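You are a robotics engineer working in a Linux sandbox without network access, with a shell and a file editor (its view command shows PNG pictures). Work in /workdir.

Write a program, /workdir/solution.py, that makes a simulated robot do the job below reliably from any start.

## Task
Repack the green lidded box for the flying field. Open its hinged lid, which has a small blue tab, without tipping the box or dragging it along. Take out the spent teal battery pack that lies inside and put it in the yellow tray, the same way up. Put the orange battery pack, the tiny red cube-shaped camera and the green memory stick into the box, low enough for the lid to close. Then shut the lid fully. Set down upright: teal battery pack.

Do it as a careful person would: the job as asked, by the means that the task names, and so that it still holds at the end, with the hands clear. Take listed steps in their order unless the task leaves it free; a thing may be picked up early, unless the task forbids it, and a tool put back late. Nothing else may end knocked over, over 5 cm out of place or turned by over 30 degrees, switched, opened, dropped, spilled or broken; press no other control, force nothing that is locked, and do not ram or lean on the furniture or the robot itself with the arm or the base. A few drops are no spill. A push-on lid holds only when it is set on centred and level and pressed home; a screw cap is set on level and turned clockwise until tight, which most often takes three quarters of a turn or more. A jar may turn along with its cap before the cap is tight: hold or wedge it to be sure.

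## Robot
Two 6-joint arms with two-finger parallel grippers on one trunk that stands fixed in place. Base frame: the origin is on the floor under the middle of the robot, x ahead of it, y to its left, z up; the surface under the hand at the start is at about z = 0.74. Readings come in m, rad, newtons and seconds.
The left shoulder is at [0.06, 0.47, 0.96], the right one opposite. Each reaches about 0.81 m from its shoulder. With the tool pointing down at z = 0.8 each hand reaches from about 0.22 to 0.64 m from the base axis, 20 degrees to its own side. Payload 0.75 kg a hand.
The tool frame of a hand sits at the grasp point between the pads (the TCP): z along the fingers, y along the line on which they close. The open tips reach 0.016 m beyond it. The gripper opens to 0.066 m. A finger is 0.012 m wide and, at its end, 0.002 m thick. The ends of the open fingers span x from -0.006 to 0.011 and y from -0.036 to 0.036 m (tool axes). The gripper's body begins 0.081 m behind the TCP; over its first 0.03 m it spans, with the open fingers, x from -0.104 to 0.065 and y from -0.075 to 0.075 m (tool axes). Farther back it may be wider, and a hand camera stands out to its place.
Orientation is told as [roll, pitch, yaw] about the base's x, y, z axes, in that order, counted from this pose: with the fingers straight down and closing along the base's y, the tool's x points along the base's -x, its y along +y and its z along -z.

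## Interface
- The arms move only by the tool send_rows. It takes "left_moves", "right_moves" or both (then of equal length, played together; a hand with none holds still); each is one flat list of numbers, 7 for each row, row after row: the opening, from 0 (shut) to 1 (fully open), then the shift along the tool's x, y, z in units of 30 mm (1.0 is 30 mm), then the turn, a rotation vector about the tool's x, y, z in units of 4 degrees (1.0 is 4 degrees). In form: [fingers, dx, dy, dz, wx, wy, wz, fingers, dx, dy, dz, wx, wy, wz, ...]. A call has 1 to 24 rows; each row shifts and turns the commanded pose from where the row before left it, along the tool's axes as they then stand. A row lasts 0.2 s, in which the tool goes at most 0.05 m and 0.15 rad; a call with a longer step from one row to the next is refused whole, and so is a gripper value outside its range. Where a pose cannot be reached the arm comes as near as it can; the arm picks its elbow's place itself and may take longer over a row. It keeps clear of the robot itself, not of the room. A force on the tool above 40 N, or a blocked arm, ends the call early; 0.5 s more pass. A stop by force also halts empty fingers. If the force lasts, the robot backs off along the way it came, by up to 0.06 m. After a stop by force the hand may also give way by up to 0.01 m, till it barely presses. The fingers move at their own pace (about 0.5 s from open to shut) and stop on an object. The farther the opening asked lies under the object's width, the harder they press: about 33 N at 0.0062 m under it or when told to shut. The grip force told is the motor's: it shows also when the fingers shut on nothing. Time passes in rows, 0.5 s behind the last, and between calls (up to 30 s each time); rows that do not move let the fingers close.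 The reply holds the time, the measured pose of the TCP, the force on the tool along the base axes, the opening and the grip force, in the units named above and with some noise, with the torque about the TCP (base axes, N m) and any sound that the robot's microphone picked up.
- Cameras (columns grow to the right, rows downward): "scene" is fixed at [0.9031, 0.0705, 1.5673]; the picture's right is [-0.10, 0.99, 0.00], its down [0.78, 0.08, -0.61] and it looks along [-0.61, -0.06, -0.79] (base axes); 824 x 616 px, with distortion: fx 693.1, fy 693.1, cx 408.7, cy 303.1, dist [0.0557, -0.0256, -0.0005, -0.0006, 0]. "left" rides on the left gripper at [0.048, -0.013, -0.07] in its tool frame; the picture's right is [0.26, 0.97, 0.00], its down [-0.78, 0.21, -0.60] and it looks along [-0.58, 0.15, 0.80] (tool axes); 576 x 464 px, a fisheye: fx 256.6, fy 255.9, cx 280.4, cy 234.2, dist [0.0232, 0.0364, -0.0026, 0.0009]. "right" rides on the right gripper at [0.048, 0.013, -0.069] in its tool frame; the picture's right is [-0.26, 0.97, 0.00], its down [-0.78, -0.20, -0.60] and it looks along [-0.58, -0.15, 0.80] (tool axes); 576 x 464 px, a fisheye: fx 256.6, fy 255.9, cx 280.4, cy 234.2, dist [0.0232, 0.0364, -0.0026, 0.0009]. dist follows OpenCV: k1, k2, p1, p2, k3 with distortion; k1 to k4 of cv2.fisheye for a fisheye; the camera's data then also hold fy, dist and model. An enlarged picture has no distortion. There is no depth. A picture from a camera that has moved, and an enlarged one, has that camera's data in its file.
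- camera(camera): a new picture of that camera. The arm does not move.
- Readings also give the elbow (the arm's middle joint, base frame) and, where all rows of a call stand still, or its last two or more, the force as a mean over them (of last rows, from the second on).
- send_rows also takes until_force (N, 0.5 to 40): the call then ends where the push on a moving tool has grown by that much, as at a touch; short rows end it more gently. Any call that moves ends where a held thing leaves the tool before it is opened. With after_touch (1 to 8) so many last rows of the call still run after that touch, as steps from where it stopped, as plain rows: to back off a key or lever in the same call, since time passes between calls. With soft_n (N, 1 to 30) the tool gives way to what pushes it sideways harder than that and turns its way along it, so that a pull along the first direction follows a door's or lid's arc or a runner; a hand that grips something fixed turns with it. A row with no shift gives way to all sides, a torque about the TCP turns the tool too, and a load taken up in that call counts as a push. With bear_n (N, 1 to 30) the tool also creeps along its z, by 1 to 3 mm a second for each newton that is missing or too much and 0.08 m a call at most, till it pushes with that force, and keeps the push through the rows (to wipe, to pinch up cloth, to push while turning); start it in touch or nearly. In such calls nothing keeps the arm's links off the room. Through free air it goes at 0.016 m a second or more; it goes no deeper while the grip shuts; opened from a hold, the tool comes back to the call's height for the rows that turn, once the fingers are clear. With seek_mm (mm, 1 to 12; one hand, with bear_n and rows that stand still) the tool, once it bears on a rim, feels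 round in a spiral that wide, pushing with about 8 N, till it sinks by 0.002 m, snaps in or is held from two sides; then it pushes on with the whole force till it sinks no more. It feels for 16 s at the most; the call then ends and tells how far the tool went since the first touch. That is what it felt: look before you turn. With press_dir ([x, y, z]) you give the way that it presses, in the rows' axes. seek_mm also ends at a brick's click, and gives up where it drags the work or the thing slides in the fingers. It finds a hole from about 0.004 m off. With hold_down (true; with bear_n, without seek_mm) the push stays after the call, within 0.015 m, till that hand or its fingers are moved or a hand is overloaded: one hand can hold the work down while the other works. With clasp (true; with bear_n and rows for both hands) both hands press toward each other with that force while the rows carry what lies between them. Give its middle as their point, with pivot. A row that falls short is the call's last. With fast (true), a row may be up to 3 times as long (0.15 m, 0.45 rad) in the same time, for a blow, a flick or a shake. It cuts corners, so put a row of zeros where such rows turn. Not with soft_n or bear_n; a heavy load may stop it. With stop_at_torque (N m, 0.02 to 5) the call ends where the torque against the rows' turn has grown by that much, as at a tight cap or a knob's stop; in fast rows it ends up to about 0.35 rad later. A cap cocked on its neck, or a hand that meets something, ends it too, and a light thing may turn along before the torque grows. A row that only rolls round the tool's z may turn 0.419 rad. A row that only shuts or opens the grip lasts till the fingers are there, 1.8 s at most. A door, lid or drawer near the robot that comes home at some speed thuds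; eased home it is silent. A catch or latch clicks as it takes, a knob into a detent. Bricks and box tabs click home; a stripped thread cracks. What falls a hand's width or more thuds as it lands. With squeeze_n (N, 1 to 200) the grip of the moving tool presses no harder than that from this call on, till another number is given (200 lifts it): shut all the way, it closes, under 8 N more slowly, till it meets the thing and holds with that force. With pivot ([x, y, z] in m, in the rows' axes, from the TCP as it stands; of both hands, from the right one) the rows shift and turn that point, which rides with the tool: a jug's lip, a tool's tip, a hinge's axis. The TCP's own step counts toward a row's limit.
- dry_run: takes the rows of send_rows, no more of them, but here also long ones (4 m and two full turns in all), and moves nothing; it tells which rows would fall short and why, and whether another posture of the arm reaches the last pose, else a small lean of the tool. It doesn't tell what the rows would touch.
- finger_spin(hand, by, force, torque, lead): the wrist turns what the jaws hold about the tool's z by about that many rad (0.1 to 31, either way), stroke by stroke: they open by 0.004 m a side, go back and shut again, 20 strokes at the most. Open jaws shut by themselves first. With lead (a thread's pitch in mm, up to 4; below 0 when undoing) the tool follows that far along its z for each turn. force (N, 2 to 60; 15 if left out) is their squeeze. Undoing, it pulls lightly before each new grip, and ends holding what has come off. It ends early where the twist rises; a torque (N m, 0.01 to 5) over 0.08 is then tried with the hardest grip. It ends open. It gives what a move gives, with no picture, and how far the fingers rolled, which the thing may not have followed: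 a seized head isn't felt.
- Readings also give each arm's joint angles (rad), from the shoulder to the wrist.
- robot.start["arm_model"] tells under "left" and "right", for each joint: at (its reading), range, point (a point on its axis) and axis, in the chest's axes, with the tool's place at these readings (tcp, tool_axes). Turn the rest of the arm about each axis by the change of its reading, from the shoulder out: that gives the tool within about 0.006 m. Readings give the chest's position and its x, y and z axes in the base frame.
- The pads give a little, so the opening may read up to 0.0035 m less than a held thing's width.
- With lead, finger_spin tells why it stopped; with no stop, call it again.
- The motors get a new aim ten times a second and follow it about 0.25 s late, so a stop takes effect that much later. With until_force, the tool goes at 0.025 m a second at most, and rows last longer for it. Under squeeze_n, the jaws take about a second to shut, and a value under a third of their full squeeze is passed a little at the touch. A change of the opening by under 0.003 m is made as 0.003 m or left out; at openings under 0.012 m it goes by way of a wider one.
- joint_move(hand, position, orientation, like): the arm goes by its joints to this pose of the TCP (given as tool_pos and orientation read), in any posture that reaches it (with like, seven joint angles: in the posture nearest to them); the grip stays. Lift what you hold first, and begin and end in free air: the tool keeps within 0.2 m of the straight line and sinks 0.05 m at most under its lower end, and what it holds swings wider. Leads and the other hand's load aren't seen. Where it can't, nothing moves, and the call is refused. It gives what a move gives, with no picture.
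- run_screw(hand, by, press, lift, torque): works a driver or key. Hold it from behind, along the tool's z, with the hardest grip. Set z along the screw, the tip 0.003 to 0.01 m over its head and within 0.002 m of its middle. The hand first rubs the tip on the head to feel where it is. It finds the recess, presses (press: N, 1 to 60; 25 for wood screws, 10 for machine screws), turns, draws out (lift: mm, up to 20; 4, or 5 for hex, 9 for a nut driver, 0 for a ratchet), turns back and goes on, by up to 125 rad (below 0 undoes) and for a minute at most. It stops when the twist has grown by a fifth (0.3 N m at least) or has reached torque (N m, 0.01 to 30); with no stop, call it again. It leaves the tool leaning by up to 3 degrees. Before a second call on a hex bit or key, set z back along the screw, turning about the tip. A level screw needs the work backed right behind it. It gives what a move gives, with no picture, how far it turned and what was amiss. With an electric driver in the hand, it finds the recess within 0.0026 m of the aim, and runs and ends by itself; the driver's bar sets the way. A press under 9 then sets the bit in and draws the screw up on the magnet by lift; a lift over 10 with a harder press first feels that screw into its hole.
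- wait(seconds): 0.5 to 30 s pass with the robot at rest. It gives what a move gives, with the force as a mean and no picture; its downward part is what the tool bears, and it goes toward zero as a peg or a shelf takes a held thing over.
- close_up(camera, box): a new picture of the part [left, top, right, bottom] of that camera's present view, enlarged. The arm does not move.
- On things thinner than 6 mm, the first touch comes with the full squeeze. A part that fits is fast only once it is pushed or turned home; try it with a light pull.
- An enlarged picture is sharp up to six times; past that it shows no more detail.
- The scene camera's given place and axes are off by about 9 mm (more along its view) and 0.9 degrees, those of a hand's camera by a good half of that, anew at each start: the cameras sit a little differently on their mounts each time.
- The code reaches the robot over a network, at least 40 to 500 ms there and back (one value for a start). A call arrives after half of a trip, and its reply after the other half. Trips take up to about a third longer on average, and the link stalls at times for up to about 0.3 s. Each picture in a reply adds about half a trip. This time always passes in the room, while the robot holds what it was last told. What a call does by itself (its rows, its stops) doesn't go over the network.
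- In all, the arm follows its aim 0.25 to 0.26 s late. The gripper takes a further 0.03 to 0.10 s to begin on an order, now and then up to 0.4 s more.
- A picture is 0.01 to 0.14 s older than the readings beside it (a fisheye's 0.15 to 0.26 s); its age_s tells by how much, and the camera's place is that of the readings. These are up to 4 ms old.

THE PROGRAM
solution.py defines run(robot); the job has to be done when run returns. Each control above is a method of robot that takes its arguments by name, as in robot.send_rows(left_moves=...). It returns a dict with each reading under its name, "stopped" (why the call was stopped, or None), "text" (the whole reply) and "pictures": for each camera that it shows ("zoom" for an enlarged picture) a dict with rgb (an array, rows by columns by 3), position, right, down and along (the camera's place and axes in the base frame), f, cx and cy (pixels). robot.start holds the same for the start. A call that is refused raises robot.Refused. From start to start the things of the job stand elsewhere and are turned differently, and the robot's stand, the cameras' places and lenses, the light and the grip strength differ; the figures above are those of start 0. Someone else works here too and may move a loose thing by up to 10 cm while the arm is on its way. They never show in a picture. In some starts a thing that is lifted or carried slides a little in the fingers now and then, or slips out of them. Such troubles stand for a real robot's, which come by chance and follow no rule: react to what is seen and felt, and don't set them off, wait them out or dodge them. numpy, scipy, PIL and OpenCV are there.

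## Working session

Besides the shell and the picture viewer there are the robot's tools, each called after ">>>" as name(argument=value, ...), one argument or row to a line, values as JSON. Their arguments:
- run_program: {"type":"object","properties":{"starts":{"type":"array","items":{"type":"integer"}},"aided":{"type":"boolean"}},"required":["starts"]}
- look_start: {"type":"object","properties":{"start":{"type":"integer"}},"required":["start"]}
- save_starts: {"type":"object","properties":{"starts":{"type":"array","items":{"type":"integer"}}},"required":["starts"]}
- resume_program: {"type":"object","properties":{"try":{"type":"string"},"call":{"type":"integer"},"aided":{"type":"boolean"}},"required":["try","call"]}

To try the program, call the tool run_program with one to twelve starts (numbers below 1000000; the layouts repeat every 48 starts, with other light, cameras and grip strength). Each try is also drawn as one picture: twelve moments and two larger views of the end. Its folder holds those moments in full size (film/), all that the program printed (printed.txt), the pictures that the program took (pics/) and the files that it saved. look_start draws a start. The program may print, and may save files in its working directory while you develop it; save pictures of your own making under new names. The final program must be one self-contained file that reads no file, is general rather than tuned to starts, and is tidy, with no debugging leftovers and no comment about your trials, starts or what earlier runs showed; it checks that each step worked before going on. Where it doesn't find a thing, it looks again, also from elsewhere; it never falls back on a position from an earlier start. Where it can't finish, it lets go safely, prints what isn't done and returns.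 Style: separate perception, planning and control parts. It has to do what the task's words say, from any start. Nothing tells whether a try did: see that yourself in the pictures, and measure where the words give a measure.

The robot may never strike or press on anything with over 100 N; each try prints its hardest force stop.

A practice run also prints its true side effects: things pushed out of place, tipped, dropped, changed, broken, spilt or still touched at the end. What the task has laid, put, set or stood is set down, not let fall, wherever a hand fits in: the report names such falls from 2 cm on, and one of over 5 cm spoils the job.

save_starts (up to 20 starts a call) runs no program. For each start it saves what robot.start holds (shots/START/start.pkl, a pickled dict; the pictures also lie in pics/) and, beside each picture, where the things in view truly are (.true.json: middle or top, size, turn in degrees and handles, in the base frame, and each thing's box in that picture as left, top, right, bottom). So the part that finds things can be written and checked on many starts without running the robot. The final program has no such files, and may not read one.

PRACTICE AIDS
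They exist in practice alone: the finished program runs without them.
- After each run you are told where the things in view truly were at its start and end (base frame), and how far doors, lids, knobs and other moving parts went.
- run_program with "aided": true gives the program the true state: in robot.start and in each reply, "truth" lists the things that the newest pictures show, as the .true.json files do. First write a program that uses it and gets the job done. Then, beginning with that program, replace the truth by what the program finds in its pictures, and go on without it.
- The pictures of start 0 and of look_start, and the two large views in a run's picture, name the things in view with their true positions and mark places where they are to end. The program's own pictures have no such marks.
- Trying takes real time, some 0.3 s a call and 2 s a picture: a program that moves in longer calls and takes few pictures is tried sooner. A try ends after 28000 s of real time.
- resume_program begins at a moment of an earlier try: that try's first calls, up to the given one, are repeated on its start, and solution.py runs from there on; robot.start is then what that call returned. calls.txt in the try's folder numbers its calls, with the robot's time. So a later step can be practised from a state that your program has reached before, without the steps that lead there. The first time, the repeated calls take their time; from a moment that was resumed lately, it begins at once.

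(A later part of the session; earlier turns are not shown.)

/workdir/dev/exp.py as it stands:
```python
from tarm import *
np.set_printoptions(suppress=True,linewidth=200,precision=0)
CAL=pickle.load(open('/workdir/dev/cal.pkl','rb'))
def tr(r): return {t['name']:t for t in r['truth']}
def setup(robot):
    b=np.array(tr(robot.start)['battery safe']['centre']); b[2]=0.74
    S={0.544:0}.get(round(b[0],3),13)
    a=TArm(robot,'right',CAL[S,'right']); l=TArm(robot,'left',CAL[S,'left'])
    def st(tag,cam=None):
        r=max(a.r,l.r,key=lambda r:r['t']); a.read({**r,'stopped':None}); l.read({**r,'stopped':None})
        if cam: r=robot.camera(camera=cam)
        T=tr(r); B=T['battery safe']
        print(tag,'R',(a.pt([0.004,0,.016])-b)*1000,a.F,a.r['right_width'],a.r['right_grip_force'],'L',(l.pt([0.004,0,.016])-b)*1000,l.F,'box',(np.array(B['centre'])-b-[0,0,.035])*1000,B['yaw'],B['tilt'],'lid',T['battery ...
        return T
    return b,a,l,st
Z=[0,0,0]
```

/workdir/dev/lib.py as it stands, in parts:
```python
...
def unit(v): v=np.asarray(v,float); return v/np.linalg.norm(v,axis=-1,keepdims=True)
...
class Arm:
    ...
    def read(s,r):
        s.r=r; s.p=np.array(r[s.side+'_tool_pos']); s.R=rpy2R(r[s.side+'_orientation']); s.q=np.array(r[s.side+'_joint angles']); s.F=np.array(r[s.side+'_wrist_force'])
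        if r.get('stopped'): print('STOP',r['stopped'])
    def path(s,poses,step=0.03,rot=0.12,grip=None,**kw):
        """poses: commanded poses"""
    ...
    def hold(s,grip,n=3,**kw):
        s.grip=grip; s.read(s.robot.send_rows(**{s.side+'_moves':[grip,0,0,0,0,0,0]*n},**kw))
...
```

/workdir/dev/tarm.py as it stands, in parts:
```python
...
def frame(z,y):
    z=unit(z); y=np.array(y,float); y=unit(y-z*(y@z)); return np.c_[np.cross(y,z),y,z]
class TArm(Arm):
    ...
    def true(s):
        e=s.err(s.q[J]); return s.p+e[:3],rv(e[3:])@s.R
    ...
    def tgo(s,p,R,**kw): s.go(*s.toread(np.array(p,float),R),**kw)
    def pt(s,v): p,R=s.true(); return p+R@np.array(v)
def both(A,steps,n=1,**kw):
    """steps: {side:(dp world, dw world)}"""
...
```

View /workdir/v/a.png

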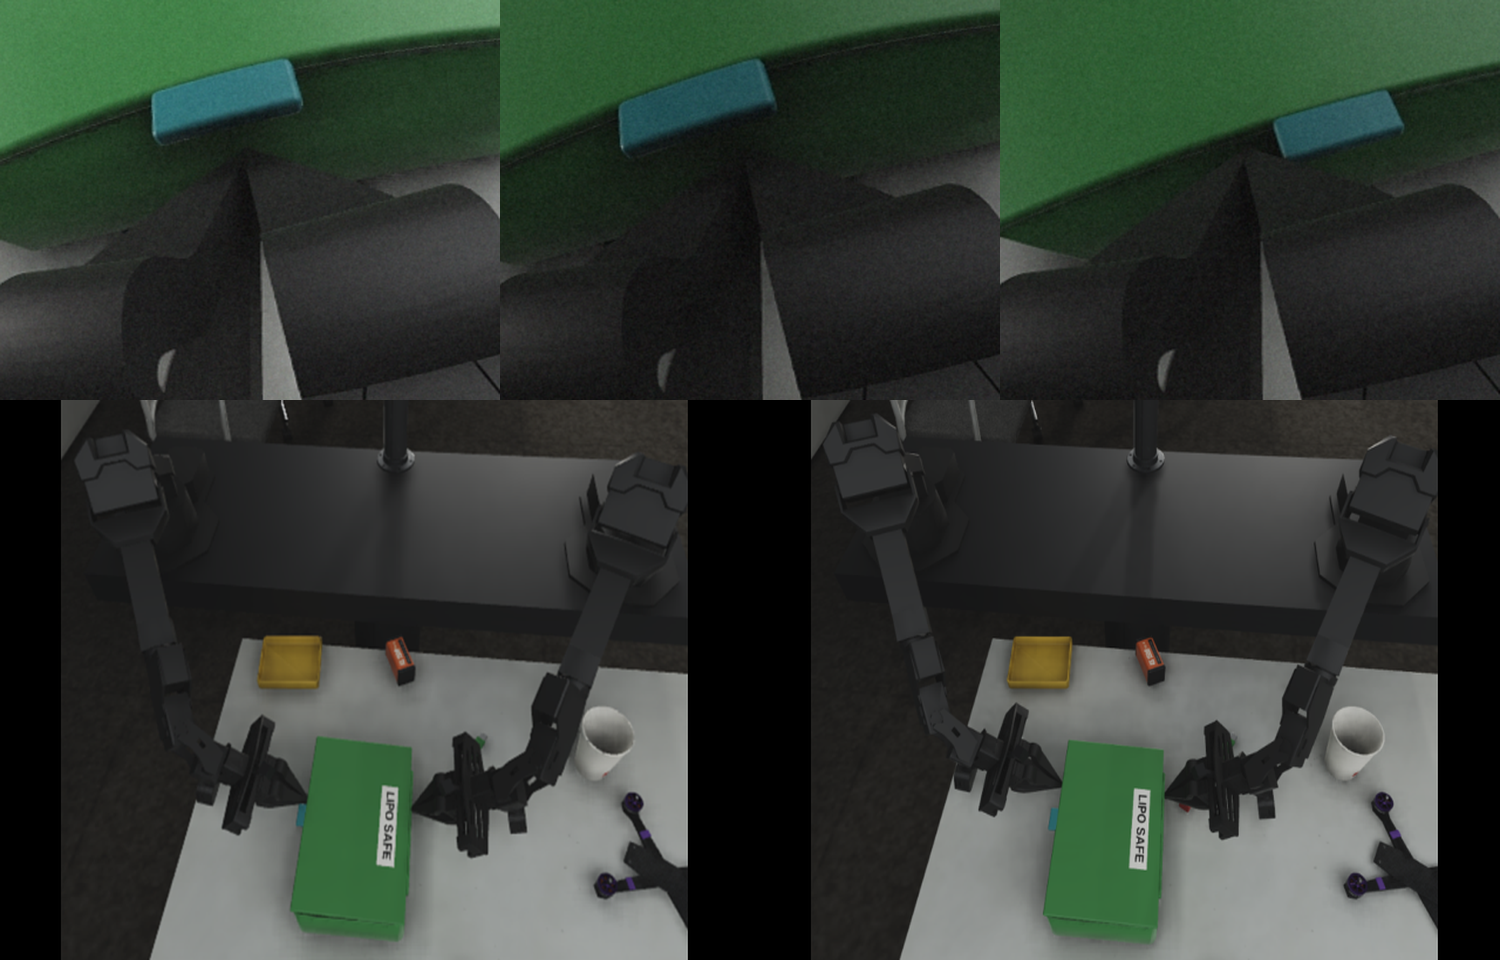

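```bash
cd /workdir; cat > solution.py <<'E'
import sys; sys.path.insert(0,'/workdir/dev')
from exp import *
def run(robot):
    b,a,l,st=setup(robot)
    def sh(tag):
        B=tr(a.r)['battery safe']; print(tag,(a.pt([0.004,0,.016])-b)*1000,a.F,'box',(np.array(B['centre'])-b)[:2]*1000,B['yaw'])
    rad=unit([0.48,0.47,0]); tan=np.cross([0,0,1],rad); sg=1
    for tilt in [0,20,40,55]:
        c=np.array(tr(a.r)['battery safe']['centre']); c[2]=0.814
        z=rad*np.sin(D(tilt))+np.array([0,0,-np.cos(D(tilt))]); R=frame(z,tan)
        p=c-R@[.004,0,.016]
        a.tgo(p+[0,0,0.05],R,fix=0,grip=0); a.tgo(p+[0,0,0.006],R,fix=1)
        a.path([(a.pc+[0,0,-0.025]-rad*0.005,a.Rc)],step=0.01); sh(f'tilt {tilt}')
        for k in range(3):
            a.path([(a.pc+sg*tan*0.012,a.Rc)],step=0.006); sh('   ')
        sg=-sg
        a.path([(a.p+[0,0,0.06],a.Rc)])
E
```

```text
(no output)
```

>>> run_program(
  starts=[0],
  aided=true,
)

```text
start 0: the program ran to its end; ended at 49 s after 32 calls; force stops 2, the hardest at 40 N; side effects: battery safe was pushed out of place; picture: runs/013_start0/film.png
truly, at the start (base frame, m): battery safe lid middle [0.544, -0.001, 0.813], turned to -0.0 degrees (shut 0.0, open 115.0); yellow reject tray middle [0.263, -0.174, 0.75], turned -85.0 degrees; battery pack middle [0.247, 0.045, 0.759], turned -154.0 degrees; battery safe middle [0.544, 0.0, 0.775], turned 0.0 degrees; mini camera middle [0.489, 0.128, 0.749], turned -119.0 degrees; memory stick middle [0.389, 0.197, 0.744], turned 147.0 degrees; capacitor middle [0.279, 0.332, 0.751], turned 45.0 degrees; paper cup middle [0.401, 0.395, 0.786], turned 133.0 degrees
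truly, at the end (base frame, m): battery safe lid middle [0.449, -0.046, 0.813], turned to -0.0 degrees (shut 0.0, open 115.0); yellow reject tray middle [0.263, -0.174, 0.75], turned -85.0 degrees; battery pack middle [0.247, 0.045, 0.759], turned -154.0 degrees; battery safe middle [0.449, -0.045, 0.775], turned -7.0 degrees; mini camera middle [0.489, 0.128, 0.749], turned -119.0 degrees; memory stick middle [0.389, 0.197, 0.744], turned 147.0 degrees; capacitor middle [0.279, 0.332, 0.751], turned 45.0 degrees; paper cup middle [0.401, 0.395, 0.786], turned 133.0 degrees
truly, parts that move: battery safe lid turns from 0 (shut) to 115 (open) degrees: -0 at the start, -0 to -0 on the way, -0 at the end
tilt 0 [-100.  -47.  145.] [26. 28.  2.] box [0. 0.] 0.0
    [-98. -34. 165.] [-17. -20.  -4.] box [0. 0.] 0.0
    [-98. -31. 165.] [ -9. -10.  -0.] box [0. 0.] 0.0
    [-100.  -29.  165.] [-6. -8.  1.] box [0. 0.] 0.0
tilt 20 [ 78. -45.  78.] [20. 17. 10.] box [2. 1.] 0.0
    [ 74. -51.  78.] [24. 19.  7.] box [ 0. -3.] -1.0
    [ 73. -62.  78.] [27. 21.  7.] box [  1. -11.] -3.0
    [ 73. -74.  78.] [25. 20.  6.] box [  3. -19.] -6.0
tilt 40 [16. 53. 75.] [ 9.  4. 23.] box [-68. -18.] -13.0
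    [18. 62. 75.] [-13. -20.  22.] box [-67. -12.] -13.0
    [19. 72. 73.] [-16. -26.  24.] box [-67.  -5.] -13.0
STOP stopped in row 2 (right hand): the force on the tool passed its limit at 40 N (the readings are from after the stop); the commanded pose is now the measured one
    [19. 75. 76.] [10. 13. 12.] box [-61.   2.] -11.0
STOP stopped in row 3 (right hand): the force on the tool passed its limit at 40 N (the readings are from after the stop); the commanded pose is now the measured one
tilt 55 [-94.  41.  82.] [-2. -3.  4.] box [-88. -22.] -15.0
    [-96.  36.  83.] [ 9. 16. -1.] box [-90. -26.] -13.0
    [-97.  25.  84.] [ 9. 16. -1.] box [-91. -33.] -11.0
    [-98.  12.  83.] [ 9. 16. -1.] box [-93. -42.] -9.0
```

```bash
cd /workdir; ls runs/009_start40/pics runs/008_start40/pics | grep png; python - <<'E'
from PIL import Image
import glob
fs=sorted(glob.glob('runs/009_start40/pics/*zoom*.png'))
W=Image.new('RGB',(1400,700))
for i,f in enumerate(fs[:2]): im=Image.open(f); print(im.size); W.paste(im.resize((700,700),Image.LANCZOS).point(lambda v:int(255*(v/255)**0.6)),(i*700,0))
W.save('v/a.png')
E
```

```text
000_left.png
000_right.png
000_scene.png
005_zoom.png
009_zoom.png
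014_left.png
015_zoom.png
017_left.png
018_zoom.png
020_left.png
021_zoom.png
024_left.png
025_zoom.png
000_left.png
000_right.png
000_scene.png
006_zoom.png
011_zoom.png
(824, 613)
(824, 613)
```

View /workdir/v/a.png

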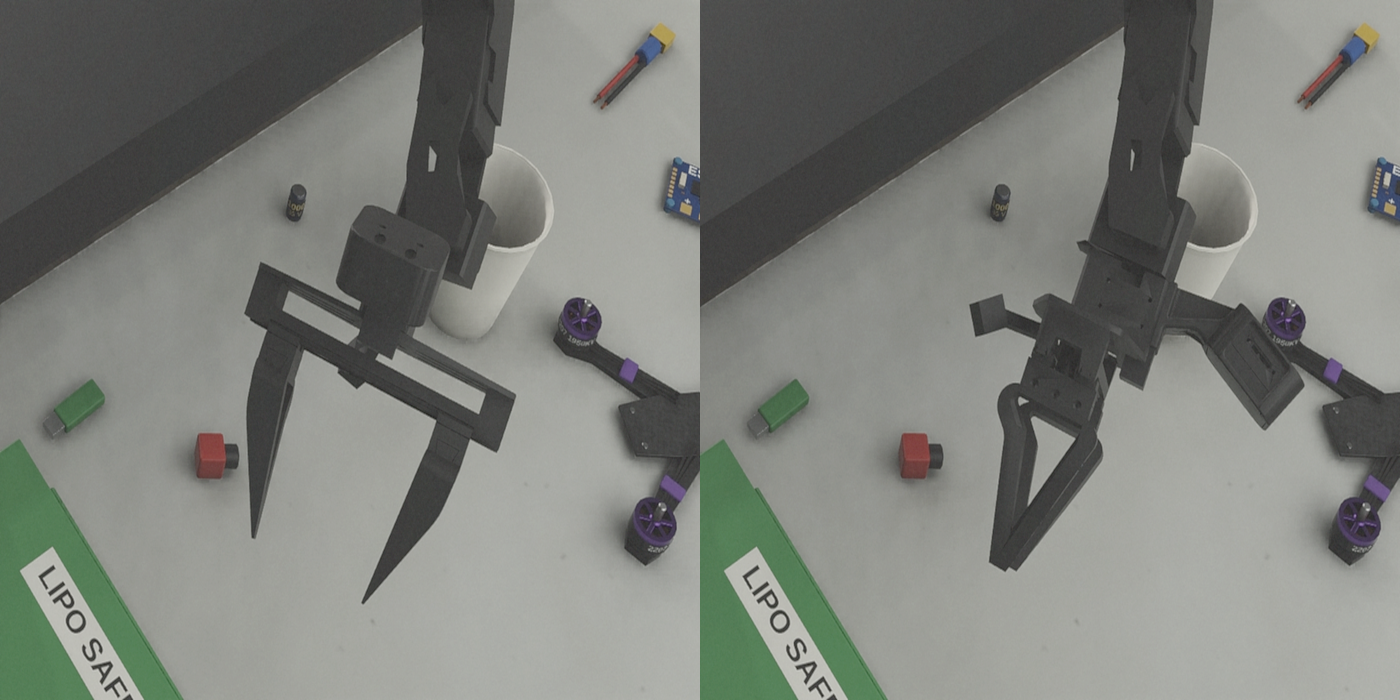

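```bash
cd /workdir; cat > solution.py <<'E'
import sys; sys.path.insert(0,'/workdir/dev')
from exp import *
def run(robot):
    b,a,l,st=setup(robot)
    def sh(tag):
        T=tr(a.r); B=T['battery safe']; p,R=a.true()
        print(tag,(a.pt([-0.001,0,.016])-b)*1000,'phi %.1f cmd %.1f'%(np.degrees(np.arctan2(R[1,2],-R[2,2])),np.degrees(vr(a.Rc@a.R.T))[0]),a.F,a.r['right_torque'][0],a.r['right_width'],'box',(np.array(B['centre'])-b-[0,0,.035])*1000,B['yaw'],B['tilt'],'lid',T['battery safe lid']['now'],[l for l in a.r['text'].split('\n') if not l.startswith(('left','right','chest','t:'))] or ''); return T
    R=Rx(D(21))@Rz(D(90))@DOWN
    p=b+[0,-0.0815,0.025]-R@[-.001,0,.016]
    a.tgo(p+[0,-0.03,0.12],R,fix=0,grip=0.8); a.tgo(p+[0,-0.012,0.01],R,fix=1); a.tgo(p+[0,-0.004,0],R,fix=1); a.tgo(p,R,fix=2); sh('at'); robot.camera(camera='right')
    a.hold(0,3); sh('shut'); robot.camera(camera='right')
    for k in range(14):
        w=D(1.0 if k<8 else 0); piv=b+[0,-0.086,0.073]; dp=(Rx(w)-np.eye(3))@(a.p-piv)+[0,0,0.005]
        both([a],{'right':(dp,[w,0,0])}); T=sh(k)
        if T['battery safe lid']['now']>6 or T['battery safe']['tilt']>6: break
    robot.camera(camera='right')
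E
```

```text
(no output)
```

>>> run_program(
  starts=[0,13],
  aided=true,
)

```text
start 0: the program ran to its end; ended at 28 s after 26 calls; force stops 1, the hardest at 40 N; side effects: battery safe is still touched; battery safe lid is still touched; picture: runs/014_start0/film.png
truly, at the start (base frame, m): battery safe lid middle [0.544, -0.001, 0.813], turned to -0.0 degrees (shut 0.0, open 115.0); yellow reject tray middle [0.263, -0.174, 0.75], turned -85.0 degrees; battery pack middle [0.247, 0.045, 0.759], turned -154.0 degrees; battery safe middle [0.544, 0.0, 0.775], turned 0.0 degrees; mini camera middle [0.489, 0.128, 0.749], turned -119.0 degrees; memory stick middle [0.389, 0.197, 0.744], turned 147.0 degrees; capacitor middle [0.279, 0.332, 0.751], turned 45.0 degrees; paper cup middle [0.401, 0.395, 0.786], turned 133.0 degrees
truly, at the end (base frame, m): battery safe lid middle [0.53, -0.004, 0.824], turned to 0.0 degrees (shut 0.0, open 115.0); yellow reject tray middle [0.263, -0.174, 0.75], turned -85.0 degrees; battery pack middle [0.247, 0.045, 0.759], turned -154.0 degrees; battery safe middle [0.528, -0.001, 0.785], turned 0.0 degrees; mini camera middle [0.489, 0.128, 0.749], turned -119.0 degrees; memory stick middle [0.389, 0.197, 0.744], turned 147.0 degrees; wire reel middle [0.753, 0.179, 0.753], turned -49.0 degrees; capacitor middle [0.279, 0.332, 0.751], turned 45.0 degrees; paper cup middle [0.401, 0.395, 0.786], turned 133.0 degrees
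truly, parts that move: battery safe lid turns from 0 (shut) to 115 (open) degrees: -0 at the start, -0 to -0 on the way, 0 at the end
at [ -0. -81.  24.] phi 21.0 cmd -0.1 [-4. -4.  1.] 0.07 0.053 box [0. 3. 0.] 0.0 0 lid -0.0 
shut [ -1. -81.  23.] phi 21.1 cmd -0.2 [8. 3. 2.] -0.27 0.0201 box [0. 4. 0.] 0.0 0 lid -0.0 
0 [ -1. -80.  23.] phi 21.5 cmd 0.4 [25. 14.  1.] -0.66 0.0201 box [-1.  4.  0.] 0.0 0 lid -0.0 
1 [ -2. -80.  23.] phi 22.0 cmd 0.9 [17. 10. -4.] -0.42 0.0201 box [-2.  4.  1.] 0.0 1 lid 0.0 
2 [ -4. -80.  23.] phi 22.7 cmd 1.1 [30. 16. -4.] -0.68 0.0201 box [-4.  4.  2.] 0.0 1 lid -0.0 
3 [ -5. -81.  23.] phi 23.6 cmd 1.2 [30. 17. -7.] -0.69 0.0201 box [-5.  3.  3.] 1.0 2 lid 0.0 
4 [ -7. -80.  24.] phi 24.3 cmd 1.5 [ 28.  17. -10.] -0.63 0.0201 box [-7.  3.  5.] 1.0 3 lid 0.0 
5 [ -9. -80.  25.] phi 24.9 cmd 1.9 [ 27.  17. -12.] -0.6 0.0201 box [-9.  3.  6.] 1.0 4 lid 0.0 
6 [-11. -79.  26.] phi 25.8 cmd 1.9 [ 29.  19. -13.] -0.58 0.0201 box [-10.   3.   9.] 0.0 5 lid 0.0 
STOP stopped in row 1 (right hand): the force on the tool passed its limit at 40 N (the readings are from after the stop); the commanded pose is now the measured one
7 [-12. -80.  26.] phi 26.3 cmd 2.4 [ 6.  2. -1.] -0.39 0.0201 box [-12.   3.  10.] 1.0 5 lid 0.0 ['stops so far: 1, the hardest at 40 N', 'stopped in row 1 (right hand): the force on the tool passed its limit at 40 N (the readings are from after the stop); the commanded pose is now the measured one']
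8 [-13. -81.  26.] phi 26.0 cmd 2.7 [-15.  -7.  -3.] -0.12 0.0201 box [-12.   2.   9.] 1.0 5 lid 0.0 ['stops so far: 1, the hardest at 40 N']
9 [-14. -82.  26.] phi 25.7 cmd 3.0 [-8. -4. -5.] -0.14 0.0201 box [-13.   1.   9.] 1.0 5 lid 0.0 ['stops so far: 1, the hardest at 40 N']
10 [-15. -83.  26.] phi 25.5 cmd 3.2 [-9. -5. -6.] -0.12 0.0201 box [-15.   1.   9.] 1.0 4 lid 0.0 ['stops so far: 1, the hardest at 40 N']
11 [-16. -83.  27.] phi 25.3 cmd 3.4 [-10.  -5.  -8.] -0.17 0.0201 box [-15.   0.   9.] 1.0 4 lid 0.0 ['stops so far: 1, the hardest at 40 N']
12 [-17. -84.  28.] phi 25.0 cmd 3.8 [-12.  -6. -10.] -0.18 0.0201 box [-15.  -1.  10.] 1.0 4 lid 0.0 ['stops so far: 1, the hardest at 40 N']
13 [-17. -84.  28.] phi 24.9 cmd 3.9 [  3.   1. -11.] -0.18 0.0201 box [-16.  -1.  10.] 1.0 4 lid 0.0 ['stops so far: 1, the hardest at 40 N']

start 13: the program ran to its end; ended at 33 s after 26 calls; force stops 0; side effects: battery safe is still touched; battery safe lid is still touched; picture: runs/014_start13/film.png
truly, at the start (base frame, m): battery safe lid middle [0.51, -0.049, 0.813], turned to -0.0 degrees (shut 0.0, open 115.0); yellow reject tray middle [0.463, -0.291, 0.75], turned 93.0 degrees; battery pack middle [0.319, -0.105, 0.759], turned -105.0 degrees; battery safe middle [0.51, -0.048, 0.775], turned 0.0 degrees; mini camera middle [0.34, 0.08, 0.749], turned -8.0 degrees; memory stick middle [0.345, -0.017, 0.744], turned -24.0 degrees; capacitor middle [0.329, 0.232, 0.751], turned 45.0 degrees; paper cup middle [0.451, 0.295, 0.786], turned 133.0 degrees; capacitor middle [0.387, 0.353, 0.751], turned 96.0 degrees
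truly, at the end (base frame, m): battery safe lid middle [0.501, -0.049, 0.854], turned to 0.0 degrees (shut 0.0, open 115.0); yellow reject tray middle [0.463, -0.291, 0.75], turned 93.0 degrees; battery pack middle [0.319, -0.105, 0.759], turned -105.0 degrees; battery safe middle [0.499, -0.045, 0.816], turned 0.0 degrees; mini camera middle [0.34, 0.08, 0.749], turned -8.0 degrees; memory stick middle [0.345, -0.017, 0.744], turned -24.0 degrees; wire reel middle [0.718, 0.131, 0.753], turned -49.0 degrees; capacitor middle [0.329, 0.232, 0.751], turned 45.0 degrees; paper cup middle [0.451, 0.295, 0.786], turned 133.0 degrees; capacitor middle [0.387, 0.353, 0.751], turned 96.0 degrees
truly, parts that move: battery safe lid turns from 0 (shut) to 115 (open) degrees: -0 at the start, -0 to -0 on the way, 0 at the end
at [  1. -81.  25.] phi 21.1 cmd -0.3 [-4. -3.  4.] -0.01 0.0529 box [0. 3. 0.] 0.0 0 lid -0.0 
shut [ -1. -81.  25.] phi 21.0 cmd -0.2 [ 1. -2.  5.] -0.14 0.0205 box [0. 3. 0.] 0.0 0 lid -0.0 
0 [ -1. -80.  25.] phi 21.1 cmd 0.7 [3. 1. 1.] -0.46 0.0205 box [0. 3. 0.] 0.0 0 lid 0.0 
1 [ -2. -79.  25.] phi 21.8 cmd 0.9 [13.  7. -1.] -0.63 0.0205 box [-2.  4.  1.] 0.0 1 lid -0.0 
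2 [ -2. -80.  25.] phi 22.8 cmd 0.9 [19.  9. -6.] -0.6 0.0205 box [-3.  4.  3.] 0.0 2 lid -0.0 
3 [ -5. -80.  24.] phi 23.5 cmd 1.2 [18. 11. -9.] -0.59 0.0205 box [-5.  3.  3.] 1.0 2 lid 0.0 
4 [ -6. -80.  26.] phi 24.3 cmd 1.4 [  9.   5. -10.] -0.49 0.0205 box [-5.  3.  6.] 0.0 3 lid 0.0 
5 [ -9. -80.  27.] phi 25.1 cmd 1.5 [ 20.  10. -11.] -0.57 0.0205 box [-8.  3.  8.] 1.0 4 lid 0.0 
6 [-10. -79.  28.] phi 25.8 cmd 1.8 [ 21.  11. -13.] -0.55 0.0205 box [-10.   3.  10.] 1.0 5 lid 0.0 
7 [-12. -78.  30.] phi 26.6 cmd 2.0 [ 15.   8. -15.] -0.51 0.0205 box [-10.   4.  13.] 0.0 6 lid 0.0 
8 [-10. -78.  36.] phi 26.9 cmd 1.7 [ 21.  10. -15.] -0.38 0.0205 box [-9.  5. 20.] 0.0 6 lid 0.0 
9 [-11. -78.  40.] phi 27.0 cmd 1.6 [ 21.  11. -15.] -0.31 0.0205 box [-10.   5.  24.] 0.0 6 lid 0.0 
10 [-12. -79.  45.] phi 26.9 cmd 1.7 [ 14.   8. -14.] -0.26 0.0205 box [-10.   4.  28.] 0.0 6 lid 0.0 
11 [-12. -79.  48.] phi 26.7 cmd 1.8 [  8.   5. -15.] -0.27 0.0205 box [-11.   4.  31.] 0.0 6 lid 0.0 
12 [-13. -80.  52.] phi 26.6 cmd 1.9 [  1.   2. -15.] -0.26 0.0205 box [-11.   3.  35.] 0.0 6 lid 0.0 
13 [-13. -80.  58.] phi 26.6 cmd 1.9 [  1.   1. -15.] -0.27 0.0205 box [-11.   3.  40.] 0.0 6 lid 0.0
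```

```bash
cd /workdir; cat > solution.py <<'E'
import sys; sys.path.insert(0,'/workdir/dev')
from exp import *
def run(robot):
    b,a,l,st=setup(robot); b0=b.copy()
    def sh(tag):
        l.read({**max(a.r,l.r,key=lambda r:r['t']),'stopped':None})
        T=tr(l.r); B=T['battery safe']; p,R=a.true()
        print(tag,(a.pt([-0.001,0,.016])-b)*1000,'phi %.1f cmd %.1f'%(np.degrees(np.arctan2(R[1,2],-R[2,2])),np.degrees(vr(a.Rc@a.R.T))[0]),(a.pc-a.p)*1000,a.F,a.r['right_torque'][0],'L',(l.pt([0.004,0,.016])-b)*1000,l.F,'box',(np.array(B['centre'])-b0-[0,0,.035])*1000,B['yaw'],B['tilt'],'lid',T['battery safe lid']['now'],[x for x in l.r['text'].split('\n') if not x.startswith(('left','right','chest','t:','stop'))] or ''); return T
    rad=unit((b+[-0.03,0.075,0]-[0.06,0.47,0])*[1,1,0])
    RL=frame(rad*np.sin(D(20))+[0,0,-np.cos(D(20))],[-1,0,0])
    tl=b+[-0.03,0.074,0.074]-RL@[-.001,0,.016]
    l.tgo(tl+[0,0,0.08],RL,fix=0,grip=0); l.tgo(tl+[0,0,0.008],RL,fix=2); sh('L')
    l.hold(0,6,bear_n=22,hold_down=True,press_dir=[float(x) for x in l.Rc.T@unit(-0.25*rad+[0,0,-1])]); sh('press')
    b[:2]=tr(l.r)['battery safe']['centre'][:2]
    R=Rx(D(22))@Rz(D(90))@DOWN
    p=b+[0,-0.0835,0.022]-R@[-.001,0,.016]
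    a.tgo(p+[0,-0.03,0.12],R,fix=0,grip=0.7); a.tgo(p+[0,-0.012,0.01],R,fix=1); a.tgo(p+[0,-0.004,0],R,fix=1); a.tgo(p,R,fix=1); sh('at')
    a.hold(0,3); sh('shut'); robot.camera(camera='right')
    rad=unit((b+[0,-0.088,0]-[0.06,-0.47,0])*[1,1,0])
    for k in range(14):
        w=D(1.0 if k<8 else 0); piv=b+[0,-0.086,0.073]; dp=(Rx(w)-np.eye(3))@(a.p-piv)+[0,0,0.006]+rad*0.0015
        both([a],{'right':(dp,[w,0,0])}); T=sh(k)
        if T['battery safe lid']['now']>6 or T['battery safe']['tilt']>6 or a.r['stopped']: break
    robot.camera(camera='right')
E
```

```text
(no output)
```

>>> run_program(
  starts=[0,13],
  aided=true,
)

```text
start 0: the program ran to its end; ended at 30 s after 24 calls; force stops 1, the hardest at 40 N; side effects: battery safe lid is still touched; picture: runs/015_start0/film.png
truly, at the start (base frame, m): battery safe lid middle [0.544, -0.001, 0.813], turned to -0.0 degrees (shut 0.0, open 115.0); yellow reject tray middle [0.263, -0.174, 0.75], turned -85.0 degrees; battery pack middle [0.247, 0.045, 0.759], turned -154.0 degrees; battery safe middle [0.544, 0.0, 0.775], turned 0.0 degrees; mini camera middle [0.489, 0.128, 0.749], turned -119.0 degrees; memory stick middle [0.389, 0.197, 0.744], turned 147.0 degrees; capacitor middle [0.279, 0.332, 0.751], turned 45.0 degrees; paper cup middle [0.401, 0.395, 0.786], turned 133.0 degrees
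truly, at the end (base frame, m): battery safe lid middle [0.552, -0.001, 0.819], turned to 0.1 degrees (shut 0.0, open 115.0); yellow reject tray middle [0.263, -0.174, 0.75], turned -85.0 degrees; battery pack middle [0.247, 0.045, 0.759], turned -154.0 degrees; battery safe middle [0.552, -0.003, 0.781], turned 1.0 degrees; mini camera middle [0.489, 0.128, 0.749], turned -119.0 degrees; memory stick middle [0.389, 0.197, 0.744], turned 147.0 degrees; wire reel middle [0.753, 0.179, 0.753], turned -49.0 degrees; paper cup middle [0.401, 0.395, 0.786], turned 133.0 degrees; capacitor middle [0.279, 0.332, 0.751], turned 45.0 degrees; half-built quadcopter middle [0.563, 0.484, 0.758], turned 63.0 degrees; capacitor middle [0.337, 0.453, 0.751], turned 96.0 degrees
truly, parts that move: battery safe lid turns from 0 (shut) to 115 (open) degrees: -0 at the start, -0 to 0.2 on the way, 0.1 at the end
L [-279. -125.  328.] phi -0.9 cmd 0.0 [0. 0. 0.] [0. 1. 1.] -0.03 L [-30.  71.  79.] [ 7. -6.  4.] box [0. 0. 0.] 0.0 0 lid -0.0 
press [-279. -125.  328.] phi -0.9 cmd 0.0 [0. 0. 0.] [0. 1. 1.] -0.03 L [-28.  69.  79.] [ 6. -6. 22.] box [ 2. -2.  0.] 0.0 0 lid -0.0 
at [  2. -86.  21.] phi 21.6 cmd 0.4 [-2.  4.  0.] [-22. -16.   4.] 0.12 L [-28.  70.  79.] [ 8. -5. 28.] box [ 4. -3.  0.] 0.0 0 lid -0.0 
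shut [  2. -86.  21.] phi 21.7 cmd 0.3 [-2.  4.  1.] [-0. -3.  5.] -0.59 L [-28.  70.  79.] [ 6. -4. 27.] box [ 4. -4.  0.] 0.0 0 lid -0.0 
0 [  2. -86.  21.] phi 21.7 cmd 1.3 [-1.  6.  6.] [-30. -19.   0.] -0.56 L [-28.  69.  79.] [ 5. -4. 27.] box [ 4. -4.  0.] 0.0 0 lid 0.0 
1 [  2. -86.  21.] phi 21.9 cmd 2.0 [ 0.  7. 12.] [12.  6. -2.] -1.98 L [-28.  69.  79.] [ 4. -4. 27.] box [ 4. -4.  0.] 0.0 0 lid 0.0 
2 [  2. -85.  21.] phi 22.6 cmd 2.4 [ 1.  9. 18.] [ 4.  0. -6.] -1.75 L [-28.  69.  79.] [ 4. -3. 27.] box [ 4. -4.  0.] 0.0 0 lid 0.1 
3 [  2. -86.  21.] phi 23.0 cmd 3.0 [ 2. 10. 23.] [-21. -13.  -8.] -1.64 L [-28.  69.  79.] [ 4. -5. 27.] box [ 4. -4.  0.] 0.0 0 lid 0.1 
4 [  1. -86.  22.] phi 23.5 cmd 3.4 [ 4. 12. 28.] [-29. -17.  -9.] -1.56 L [-28.  69.  79.] [ 4. -3. 28.] box [ 4. -4.  0.] 0.0 0 lid 0.2 
5 [  2. -85.  24.] phi 24.2 cmd 3.7 [ 4. 14. 32.] [-26. -16. -11.] -1.74 L [-27.  70.  79.] [ 5. -4. 27.] box [ 5. -4.  1.] 0.0 1 lid 0.2 
6 [  3. -85.  25.] phi 24.9 cmd 4.0 [ 5. 15. 37.] [-20. -14.  -9.] -1.85 L [-27.  70.  79.] [ 3. -2. 27.] box [ 5. -4.  2.] 0.0 1 lid 0.2 
7 [  4. -85.  28.] phi 25.5 cmd 4.3 [ 5. 17. 40.] [-28. -18. -12.] -1.82 L [-26.  71.  80.] [ 2.  1. 27.] box [ 6. -3.  3.] 0.0 2 lid 0.2 
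STOP stopped in row 1 (right hand): the force on the tool passed its limit at 40 N (the readings are from after the stop); the commanded pose is now the measured one
8 [  6. -85.  33.] phi 25.8 cmd 4.0 [ 4. 18. 41.] [13.  6. -0.] -0.18 L [-25.  72.  80.] [-6.  6.  1.] box [ 8. -3.  6.] 1.0 4 lid 0.1

start 13: the program ran to its end; ended at 39 s after 27 calls; force stops 0; side effects: battery safe was pushed out of place; battery safe lid is still touched; picture: runs/015_start13/film.png
truly, at the start (base frame, m): battery safe lid middle [0.51, -0.049, 0.813], turned to -0.0 degrees (shut 0.0, open 115.0); yellow reject tray middle [0.463, -0.291, 0.75], turned 93.0 degrees; battery pack middle [0.319, -0.105, 0.759], turned -105.0 degrees; battery safe middle [0.51, -0.048, 0.775], turned 0.0 degrees; mini camera middle [0.34, 0.08, 0.749], turned -8.0 degrees; memory stick middle [0.345, -0.017, 0.744], turned -24.0 degrees; capacitor middle [0.329, 0.232, 0.751], turned 45.0 degrees; paper cup middle [0.451, 0.295, 0.786], turned 133.0 degrees; capacitor middle [0.387, 0.353, 0.751], turned 96.0 degrees
truly, at the end (base frame, m): battery safe lid middle [0.527, -0.043, 0.824], turned to 0.0 degrees (shut 0.0, open 115.0); yellow reject tray middle [0.463, -0.291, 0.75], turned 93.0 degrees; battery pack middle [0.319, -0.105, 0.759], turned -105.0 degrees; battery safe middle [0.528, -0.047, 0.786], turned 5.0 degrees; mini camera middle [0.34, 0.08, 0.749], turned -8.0 degrees; memory stick middle [0.345, -0.017, 0.744], turned -24.0 degrees; wire reel middle [0.718, 0.131, 0.753], turned -49.0 degrees; capacitor middle [0.329, 0.232, 0.751], turned 45.0 degrees; paper cup middle [0.451, 0.295, 0.786], turned 133.0 degrees; capacitor middle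 [0.387, 0.353, 0.751], turned 96.0 degrees; half-built quadcopter middle [0.613, 0.384, 0.758], turned 63.0 degrees
truly, parts that move: battery safe lid turns from 0 (shut) to 115 (open) degrees: -0 at the start, -0 to 0.1 on the way, 0 at the end
L [-203. -142.  326.] phi -2.6 cmd 0.0 [0. 0. 0.] [-1.  0.  0.] 0.02 L [-31.  69.  77.] [ 10. -13.   1.] box [0. 0. 0.] 0.0 0 lid -0.0 
press [-203. -142.  326.] phi -2.6 cmd 0.0 [0. 0. 0.] [-1.  0.  0.] 0.02 L [-29.  68.  76.] [ 6. -7. 19.] box [ 2. -2.  0.] 0.0 0 lid -0.0 
at [  2. -85.  22.] phi 22.0 cmd -0.2 [-1.  1. -4.] [-10.  -9.   5.] -0.07 L [-29.  68.  76.] [ 1. -1. 24.] box [ 4. -4.  0.] 0.0 0 lid -0.0 
shut [  2. -85.  22.] phi 22.0 cmd -0.2 [-1.  1. -3.] [-2. -3.  6.] -0.14 L [-29.  68.  76.] [ 1. -1. 23.] box [ 4. -4.  0.] 0.0 0 lid -0.0 
0 [  2. -85.  22.] phi 22.0 cmd 0.7 [-0.  3.  2.] [-1. -2.  3.] -0.51 L [-29.  68.  76.] [ 1. -1. 23.] box [ 4. -4.  0.] 0.0 0 lid -0.0 
1 [  2. -85.  22.] phi 22.2 cmd 1.6 [1. 4. 8.] [-3. -2. -4.] -1.48 L [-29.  68.  76.] [ 0.  0. 24.] box [ 4. -4.  0.] 0.0 0 lid -0.0 
2 [  1. -85.  22.] phi 22.7 cmd 2.0 [ 2.  6. 14.] [ 2.  1. -7.] -1.63 L [-29.  68.  77.] [-0. -1. 24.] box [ 4. -4.  0.] 0.0 0 lid 0.1 
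3 [  1. -86.  23.] phi 23.3 cmd 2.4 [ 4.  8. 19.] [-14.  -6.  -9.] -1.44 L [-29.  68.  77.] [-1.  1. 23.] box [ 4. -4.  0.] 0.0 0 lid 0.1 
4 [  1. -86.  25.] phi 24.0 cmd 2.6 [ 4. 10. 23.] [-10.  -7.  -9.] -1.63 L [-29.  68.  77.] [-0. -1. 23.] box [ 5. -4.  1.] 0.0 1 lid 0.1 
5 [  2. -86.  26.] phi 24.7 cmd 2.9 [ 5. 11. 28.] [ -5.  -4. -13.] -1.55 L [-28.  69.  77.] [-0.  0. 23.] box [ 5. -4.  2.] 0.0 1 lid 0.1 
6 [  2. -86.  27.] phi 25.4 cmd 3.1 [ 5. 13. 32.] [ -2.  -2. -14.] -1.61 L [-28.  69.  77.] [-1.  1. 24.] box [ 5. -4.  2.] 0.0 2 lid 0.0 
7 [  2. -86.  28.] phi 26.1 cmd 3.5 [ 6. 15. 37.] [ -5.  -4. -16.] -1.59 L [-28.  69.  77.] [-2.  2. 25.] box [ 6. -4.  3.] 0.0 2 lid 0.1 
8 [  3. -87.  32.] phi 26.1 cmd 3.5 [ 6. 16. 39.] [ -7.  -7. -17.] -1.33 L [-28.  69.  76.] [-3.  3. 24.] box [ 6. -4.  5.] 1.0 3 lid 0.0 
9 [  4. -87.  35.] phi 25.8 cmd 3.7 [ 7. 16. 42.] [ -6.  -6. -20.] -1.37 L [-27.  70.  77.] [-2.  4. 24.] box [ 7. -4.  6.] 1.0 4 lid 0.0 
10 [  6. -87.  38.] phi 25.6 cmd 3.8 [ 7. 17. 44.] [ -3.  -6. -21.] -1.34 L [-26.  71.  77.] [-2.  4. 24.] box [ 8. -4.  8.] 1.0 6 lid 0.0 
STOP stopped in row 1 (right hand): the held thing left the tool; the commanded pose is now the measured one
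11 [ 10. -81.  57.] phi 26.9 cmd 2.5 [ 4. 13. 32.] [-2. -2. -1.] 0.2 L [-23.  75.  76.] [ 0.  4. 24.] box [18.  1. 11.] 5.0 8 lid 0.0
```

```bash
cd /workdir; cat > solution.py <<'E'
import sys; sys.path.insert(0,'/workdir/dev')
from exp import *
def run(robot):
    b,a,l,st=setup(robot); b0=b.copy(); w=0.044
    PA=np.array([-.006,0,.016])
    def sh(tag):
        r={**max(a.r,l.r,key=lambda r:r['t']),'stopped':None}; l.read(r); a.read(r)
        T=tr(l.r); B=T['battery safe']; p,R=a.true(); s=np.sign(R[0,1])
        print(tag,'A',(a.pt(PA-[0,s*w/2,0])-b)*1000,'B',(a.pt(PA+[0,s*w/2,0])-b)*1000,a.F,'L',(l.pt(PA)-b)*1000,l.F,'box',(np.array(B['centre'])-b0-[0,0,.035])*1000,B['yaw'],B['tilt'],'lid',T['battery safe lid']['now'],[x for x in l.r['text'].split('\n') if not x.startswith(('left','right','chest','t:','stop'))] or ''); return T
    RL=Rz(D(25))@Rx(D(-50))@Rz(D(-90))@DOWN
    tl=b+[-0.044,0.084,0.062]-RL@PA
    l.tgo(tl+[0,0.02,0.09],RL,fix=0,grip=0); l.tgo(tl+[0,0.01,0.0],RL,fix=0); l.tgo(tl,RL,fix=2)
    R=Ry(D(-3))@Rz(D(-6))@Rx(D(60))@Rz(D(90))@DOWN; s=np.sign(R[0,1])
    p=b+[-0.044,-0.083,0.058]-R@(PA-[0,s*w/2,0])
    a.tgo(p+[0,-0.03,0.12],R,fix=0,grip=w/0.066); a.tgo(p+[0,-0.02,0.0],R,fix=1); a.tgo(p,R,fix=2); sh('at'); robot.camera(camera='right')
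    for k in range(4):
        both([a,l],{'right':([-0.004,0.008,0.002],Z),'left':([-0.004,-0.008,0.002],Z)}); T=sh('sq')
    robot.camera(camera='right')
    for k in range(10):
        both([a],{'right':([0,0,0.001],[0,-D(4),0])}); T=sh(k)
        if T['battery safe lid']['now']>4 or T['battery safe']['tilt']>4 or a.r['stopped']: break
    robot.camera(camera='right')
E
```

```text
(no output)
```

>>> run_program(
  starts=[0,13],
  aided=true,
)

```text
start 0: the program ran to its end; ended at 32 s after 28 calls; force stops 0; side effects: battery safe is still touched; picture: runs/016_start0/film.png
truly, at the start (base frame, m): battery safe lid middle [0.544, -0.001, 0.813], turned to -0.0 degrees (shut 0.0, open 115.0); yellow reject tray middle [0.263, -0.174, 0.75], turned -85.0 degrees; battery pack middle [0.247, 0.045, 0.759], turned -154.0 degrees; battery safe middle [0.544, 0.0, 0.775], turned 0.0 degrees; mini camera middle [0.489, 0.128, 0.749], turned -119.0 degrees; memory stick middle [0.389, 0.197, 0.744], turned 147.0 degrees; capacitor middle [0.279, 0.332, 0.751], turned 45.0 degrees; paper cup middle [0.401, 0.395, 0.786], turned 133.0 degrees
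truly, at the end (base frame, m): battery safe lid middle [0.546, 0.002, 0.814], turned to -0.0 degrees (shut 0.0, open 115.0); yellow reject tray middle [0.263, -0.174, 0.75], turned -85.0 degrees; battery pack middle [0.247, 0.045, 0.759], turned -154.0 degrees; battery safe middle [0.546, 0.003, 0.775], turned 0.0 degrees; mini camera middle [0.489, 0.128, 0.749], turned -119.0 degrees; memory stick middle [0.389, 0.197, 0.744], turned 147.0 degrees; wire reel middle [0.753, 0.179, 0.753], turned -49.0 degrees; paper cup middle [0.401, 0.395, 0.786], turned 133.0 degrees; capacitor middle [0.279, 0.332, 0.751], turned 45.0 degrees; half-built quadcopter middle [0.563, 0.484, 0.758], turned 63.0 degrees; capacitor middle [0.337, 0.453, 0.751], turned 96.0 degrees
truly, parts that move: battery safe lid turns from 0 (shut) to 115 (open) degrees: -0 at the start, -0 to -0 on the way, -0 at the end
at A [-43. -82.  58.] B [  0. -86.  61.] [-11.  -7.   6.] L [-44.  83.  61.] [-5.  3.  3.] box [0. 0. 0.] 0.0 0 lid -0.0 
sq A [-44. -79.  57.] B [ -0. -83.  60.] [-4. -6.  3.] L [-46.  79.  60.] [-8.  8.  3.] box [0. 2. 0.] -1.0 0 lid -0.0 
sq A [-42. -78.  56.] B [  1. -83.  59.] [ 3. -9.  1.] L [-45.  80.  59.] [-9. 15.  4.] box [0. 3. 0.] -1.0 0 lid -0.0 
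sq A [-41. -78.  54.] B [  3. -83.  57.] [  9. -10.  -1.] L [-44.  80.  58.] [-9. 20.  4.] box [0. 3. 0.] -1.0 0 lid -0.0 
sq A [-38. -78.  54.] B [  5. -84.  57.] [ 11. -17.  -1.] L [-41.  80.  58.] [-9. 27.  4.] box [1. 4. 0.] 0.0 0 lid -0.0 
0 A [-40. -78.  46.] B [  3. -84.  52.] [ 13. -15.  -4.] L [-41.  80.  58.] [-8. 25.  3.] box [1. 4. 0.] 0.0 0 lid -0.0 
1 A [-41. -78.  41.] B [  1. -84.  49.] [ 16. -12.  -8.] L [-41.  80.  58.] [-8. 25.  3.] box [1. 4. 0.] 0.0 0 lid -0.0 
2 A [-43. -78.  36.] B [ -1. -84.  47.] [ 18. -12. -12.] L [-40.  80.  58.] [-7. 24.  3.] box [1. 3. 0.] 0.0 0 lid -0.0 
3 A [-44. -78.  35.] B [ -2. -84.  48.] [ 17. -12. -12.] L [-40.  80.  59.] [-5. 24.  3.] box [1. 3. 0.] 0.0 0 lid -0.0 
4 A [-43. -79.  34.] B [ -3. -84.  50.] [ 18. -10. -13.] L [-40.  80.  59.] [-6. 24.  4.] box [1. 3. 0.] 0.0 0 lid -0.0 
5 A [-41. -79.  34.] B [ -1. -84.  53.] [ 17. -12. -13.] L [-40.  80.  59.] [-4. 23.  2.] box [1. 3. 0.] 0.0 0 lid -0.0 
6 A [-39. -79.  35.] B [ -1. -84.  57.] [ 16. -10. -12.] L [-40.  79.  59.] [-4. 22.  2.] box [2. 3. 0.] 0.0 0 lid -0.0 
7 A [-39. -79.  35.] B [ -1. -84.  57.] [ 15. -11. -12.] L [-40.  79.  59.] [-6. 23.  2.] box [2. 3. 0.] 0.0 0 lid -0.0 
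8 A [-39. -79.  35.] B [ -1. -84.  57.] [ 10. -14. -10.] L [-40.  79.  59.] [-4. 23.  2.] box [2. 3. 0.] 0.0 0 lid -0.0 
9 A [-40. -79.  35.] B [ -2. -83.  57.] [  4. -17.  -8.] L [-40.  79.  59.] [-5. 23.  3.] box [2. 3. 0.] 0.0 0 lid -0.0

start 13: the program ran to its end; ended at 37 s after 28 calls; force stops 0; side effects: battery safe is still touched; picture: runs/016_start13/film.png
truly, at the start (base frame, m): battery safe lid middle [0.51, -0.049, 0.813], turned to -0.0 degrees (shut 0.0, open 115.0); yellow reject tray middle [0.463, -0.291, 0.75], turned 93.0 degrees; battery pack middle [0.319, -0.105, 0.759], turned -105.0 degrees; battery safe middle [0.51, -0.048, 0.775], turned 0.0 degrees; mini camera middle [0.34, 0.08, 0.749], turned -8.0 degrees; memory stick middle [0.345, -0.017, 0.744], turned -24.0 degrees; capacitor middle [0.329, 0.232, 0.751], turned 45.0 degrees; paper cup middle [0.451, 0.295, 0.786], turned 133.0 degrees; capacitor middle [0.387, 0.353, 0.751], turned 96.0 degrees
truly, at the end (base frame, m): battery safe lid middle [0.512, -0.047, 0.814], turned to -0.0 degrees (shut 0.0, open 115.0); yellow reject tray middle [0.463, -0.291, 0.75], turned 93.0 degrees; battery pack middle [0.319, -0.105, 0.759], turned -105.0 degrees; battery safe middle [0.512, -0.046, 0.775], turned -2.0 degrees; mini camera middle [0.34, 0.08, 0.749], turned -8.0 degrees; memory stick middle [0.345, -0.017, 0.744], turned -24.0 degrees; capacitor middle [0.329, 0.232, 0.751], turned 45.0 degrees; paper cup middle [0.451, 0.295, 0.786], turned 133.0 degrees; wire reel middle [0.718, 0.131, 0.753], turned -49.0 degrees; capacitor middle [0.387, 0.353, 0.751], turned 96.0 degrees; half-built quadcopter middle [0.613, 0.384, 0.758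], turned 63.0 degrees
truly, parts that move: battery safe lid turns from 0 (shut) to 115 (open) degrees: -0 at the start, -0 to -0 on the way, -0 at the end
at A [-44. -83.  56.] B [ -0. -87.  58.] [-5. -3.  2.] L [-44.  84.  60.] [-3.  2.  2.] box [0. 0. 0.] 0.0 0 lid -0.0 
sq A [-44. -79.  55.] B [ -0. -84.  58.] [ 2. -4.  1.] L [-47.  81.  59.] [-5.  8.  2.] box [0. 1. 0.] 0.0 0 lid -0.0 
sq A [-44. -79.  53.] B [ -0. -84.  56.] [ 8. -8. -3.] L [-46.  81.  57.] [-6. 16.  4.] box [0. 2. 0.] 0.0 0 lid -0.0 
sq A [-43. -78.  51.] B [  1. -84.  54.] [  7. -14.  -2.] L [-41.  82.  59.] [-6. 23.  7.] box [0. 2. 0.] -1.0 0 lid -0.0 
sq A [-44. -77.  48.] B [ -0. -83.  51.] [ 10. -19.  -5.] L [-39.  83.  58.] [-6. 30.  8.] box [0. 2. 0.] -1.0 0 lid -0.0 
0 A [-46. -77.  44.] B [ -3. -83.  49.] [ 12. -18.  -9.] L [-39.  82.  58.] [-4. 28.  8.] box [1. 2. 0.] -1.0 0 lid -0.0 
1 A [-45. -77.  41.] B [ -2. -83.  49.] [ 12. -18. -10.] L [-39.  82.  58.] [-2. 26. 10.] box [1. 2. 0.] -1.0 0 lid -0.0 
2 A [-45. -77.  39.] B [ -3. -83.  50.] [ 14. -16. -11.] L [-38.  82.  58.] [-1. 25.  9.] box [1. 2. 0.] -1.0 0 lid -0.0 
3 A [-44. -77.  39.] B [ -2. -83.  52.] [ 13. -17. -12.] L [-38.  82.  58.] [-1. 26.  8.] box [1. 2. 0.] -1.0 0 lid -0.0 
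4 A [-44. -77.  39.] B [ -3. -83.  55.] [ 12. -18. -12.] L [-38.  82.  59.] [ 0. 24.  7.] box [1. 1. 0.] -1.0 0 lid -0.0 
5 A [-43. -77.  39.] B [ -3. -83.  56.] [ 11. -20. -12.] L [-38.  82.  59.] [-1. 26.  8.] box [1. 1. 0.] -2.0 0 lid -0.0 
6 A [-44. -77.  39.] B [ -4. -83.  56.] [  4. -21. -11.] L [-37.  82.  59.] [ 0. 25.  7.] box [1. 1. 0.] -2.0 0 lid -0.0 
7 A [-45. -77.  39.] B [ -5. -82.  56.] [ -2. -21.  -8.] L [-37.  82.  59.] [ 1. 25.  8.] box [1. 2. 0.] -2.0 0 lid -0.0 
8 A [-45. -77.  39.] B [ -5. -82.  57.] [ -3. -23.  -9.] L [-37.  82.  58.] [-0. 25.  7.] box [2. 2. 0.] -2.0 0 lid -0.0 
9 A [-45. -77.  40.] B [ -5. -81.  57.] [ -5. -25.  -8.] L [-37.  82.  58.] [ 1. 25.  7.] box [2. 2. 0.] -2.0 0 lid -0.0
```

```bash
cd /workdir; cat > dev/mv.py <<'E'
import sys,glob
from PIL import Image
run,cam=sys.argv[1],sys.argv[2]; films=[int(x) for x in sys.argv[3:]]
fs=sorted(glob.glob(f'runs/{run}/pics/0*_{cam}.png'))[1:]; gs=sorted(glob.glob(f'runs/{run}/film/*.png'))
W=Image.new('RGB',(1500,400+(470 if films else 0)))
g=lambda im:im.point(lambda v:int(255*(v/255)**0.65))
for i,f in enumerate(fs[-3:]): W.paste(g(Image.open(f).crop((110,70,460,350)).resize((500,400),Image.LANCZOS)),(i*500,0))
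for i,k in enumerate(films[:2]): W.paste(g(Image.open(gs[k]).convert('RGB').resize((750,470),Image.LANCZOS)),(i*750,400))
W.save('v/a.png')
E
python dev/mv.py 016_start0 right 6 11; tail -4 runs/016_start0/calls.txt | cut -c1-300
```

```text
25 29.4 s send_rows
26 30.3 s send_rows
27 31.2 s send_rows
28 31.5 s camera
```

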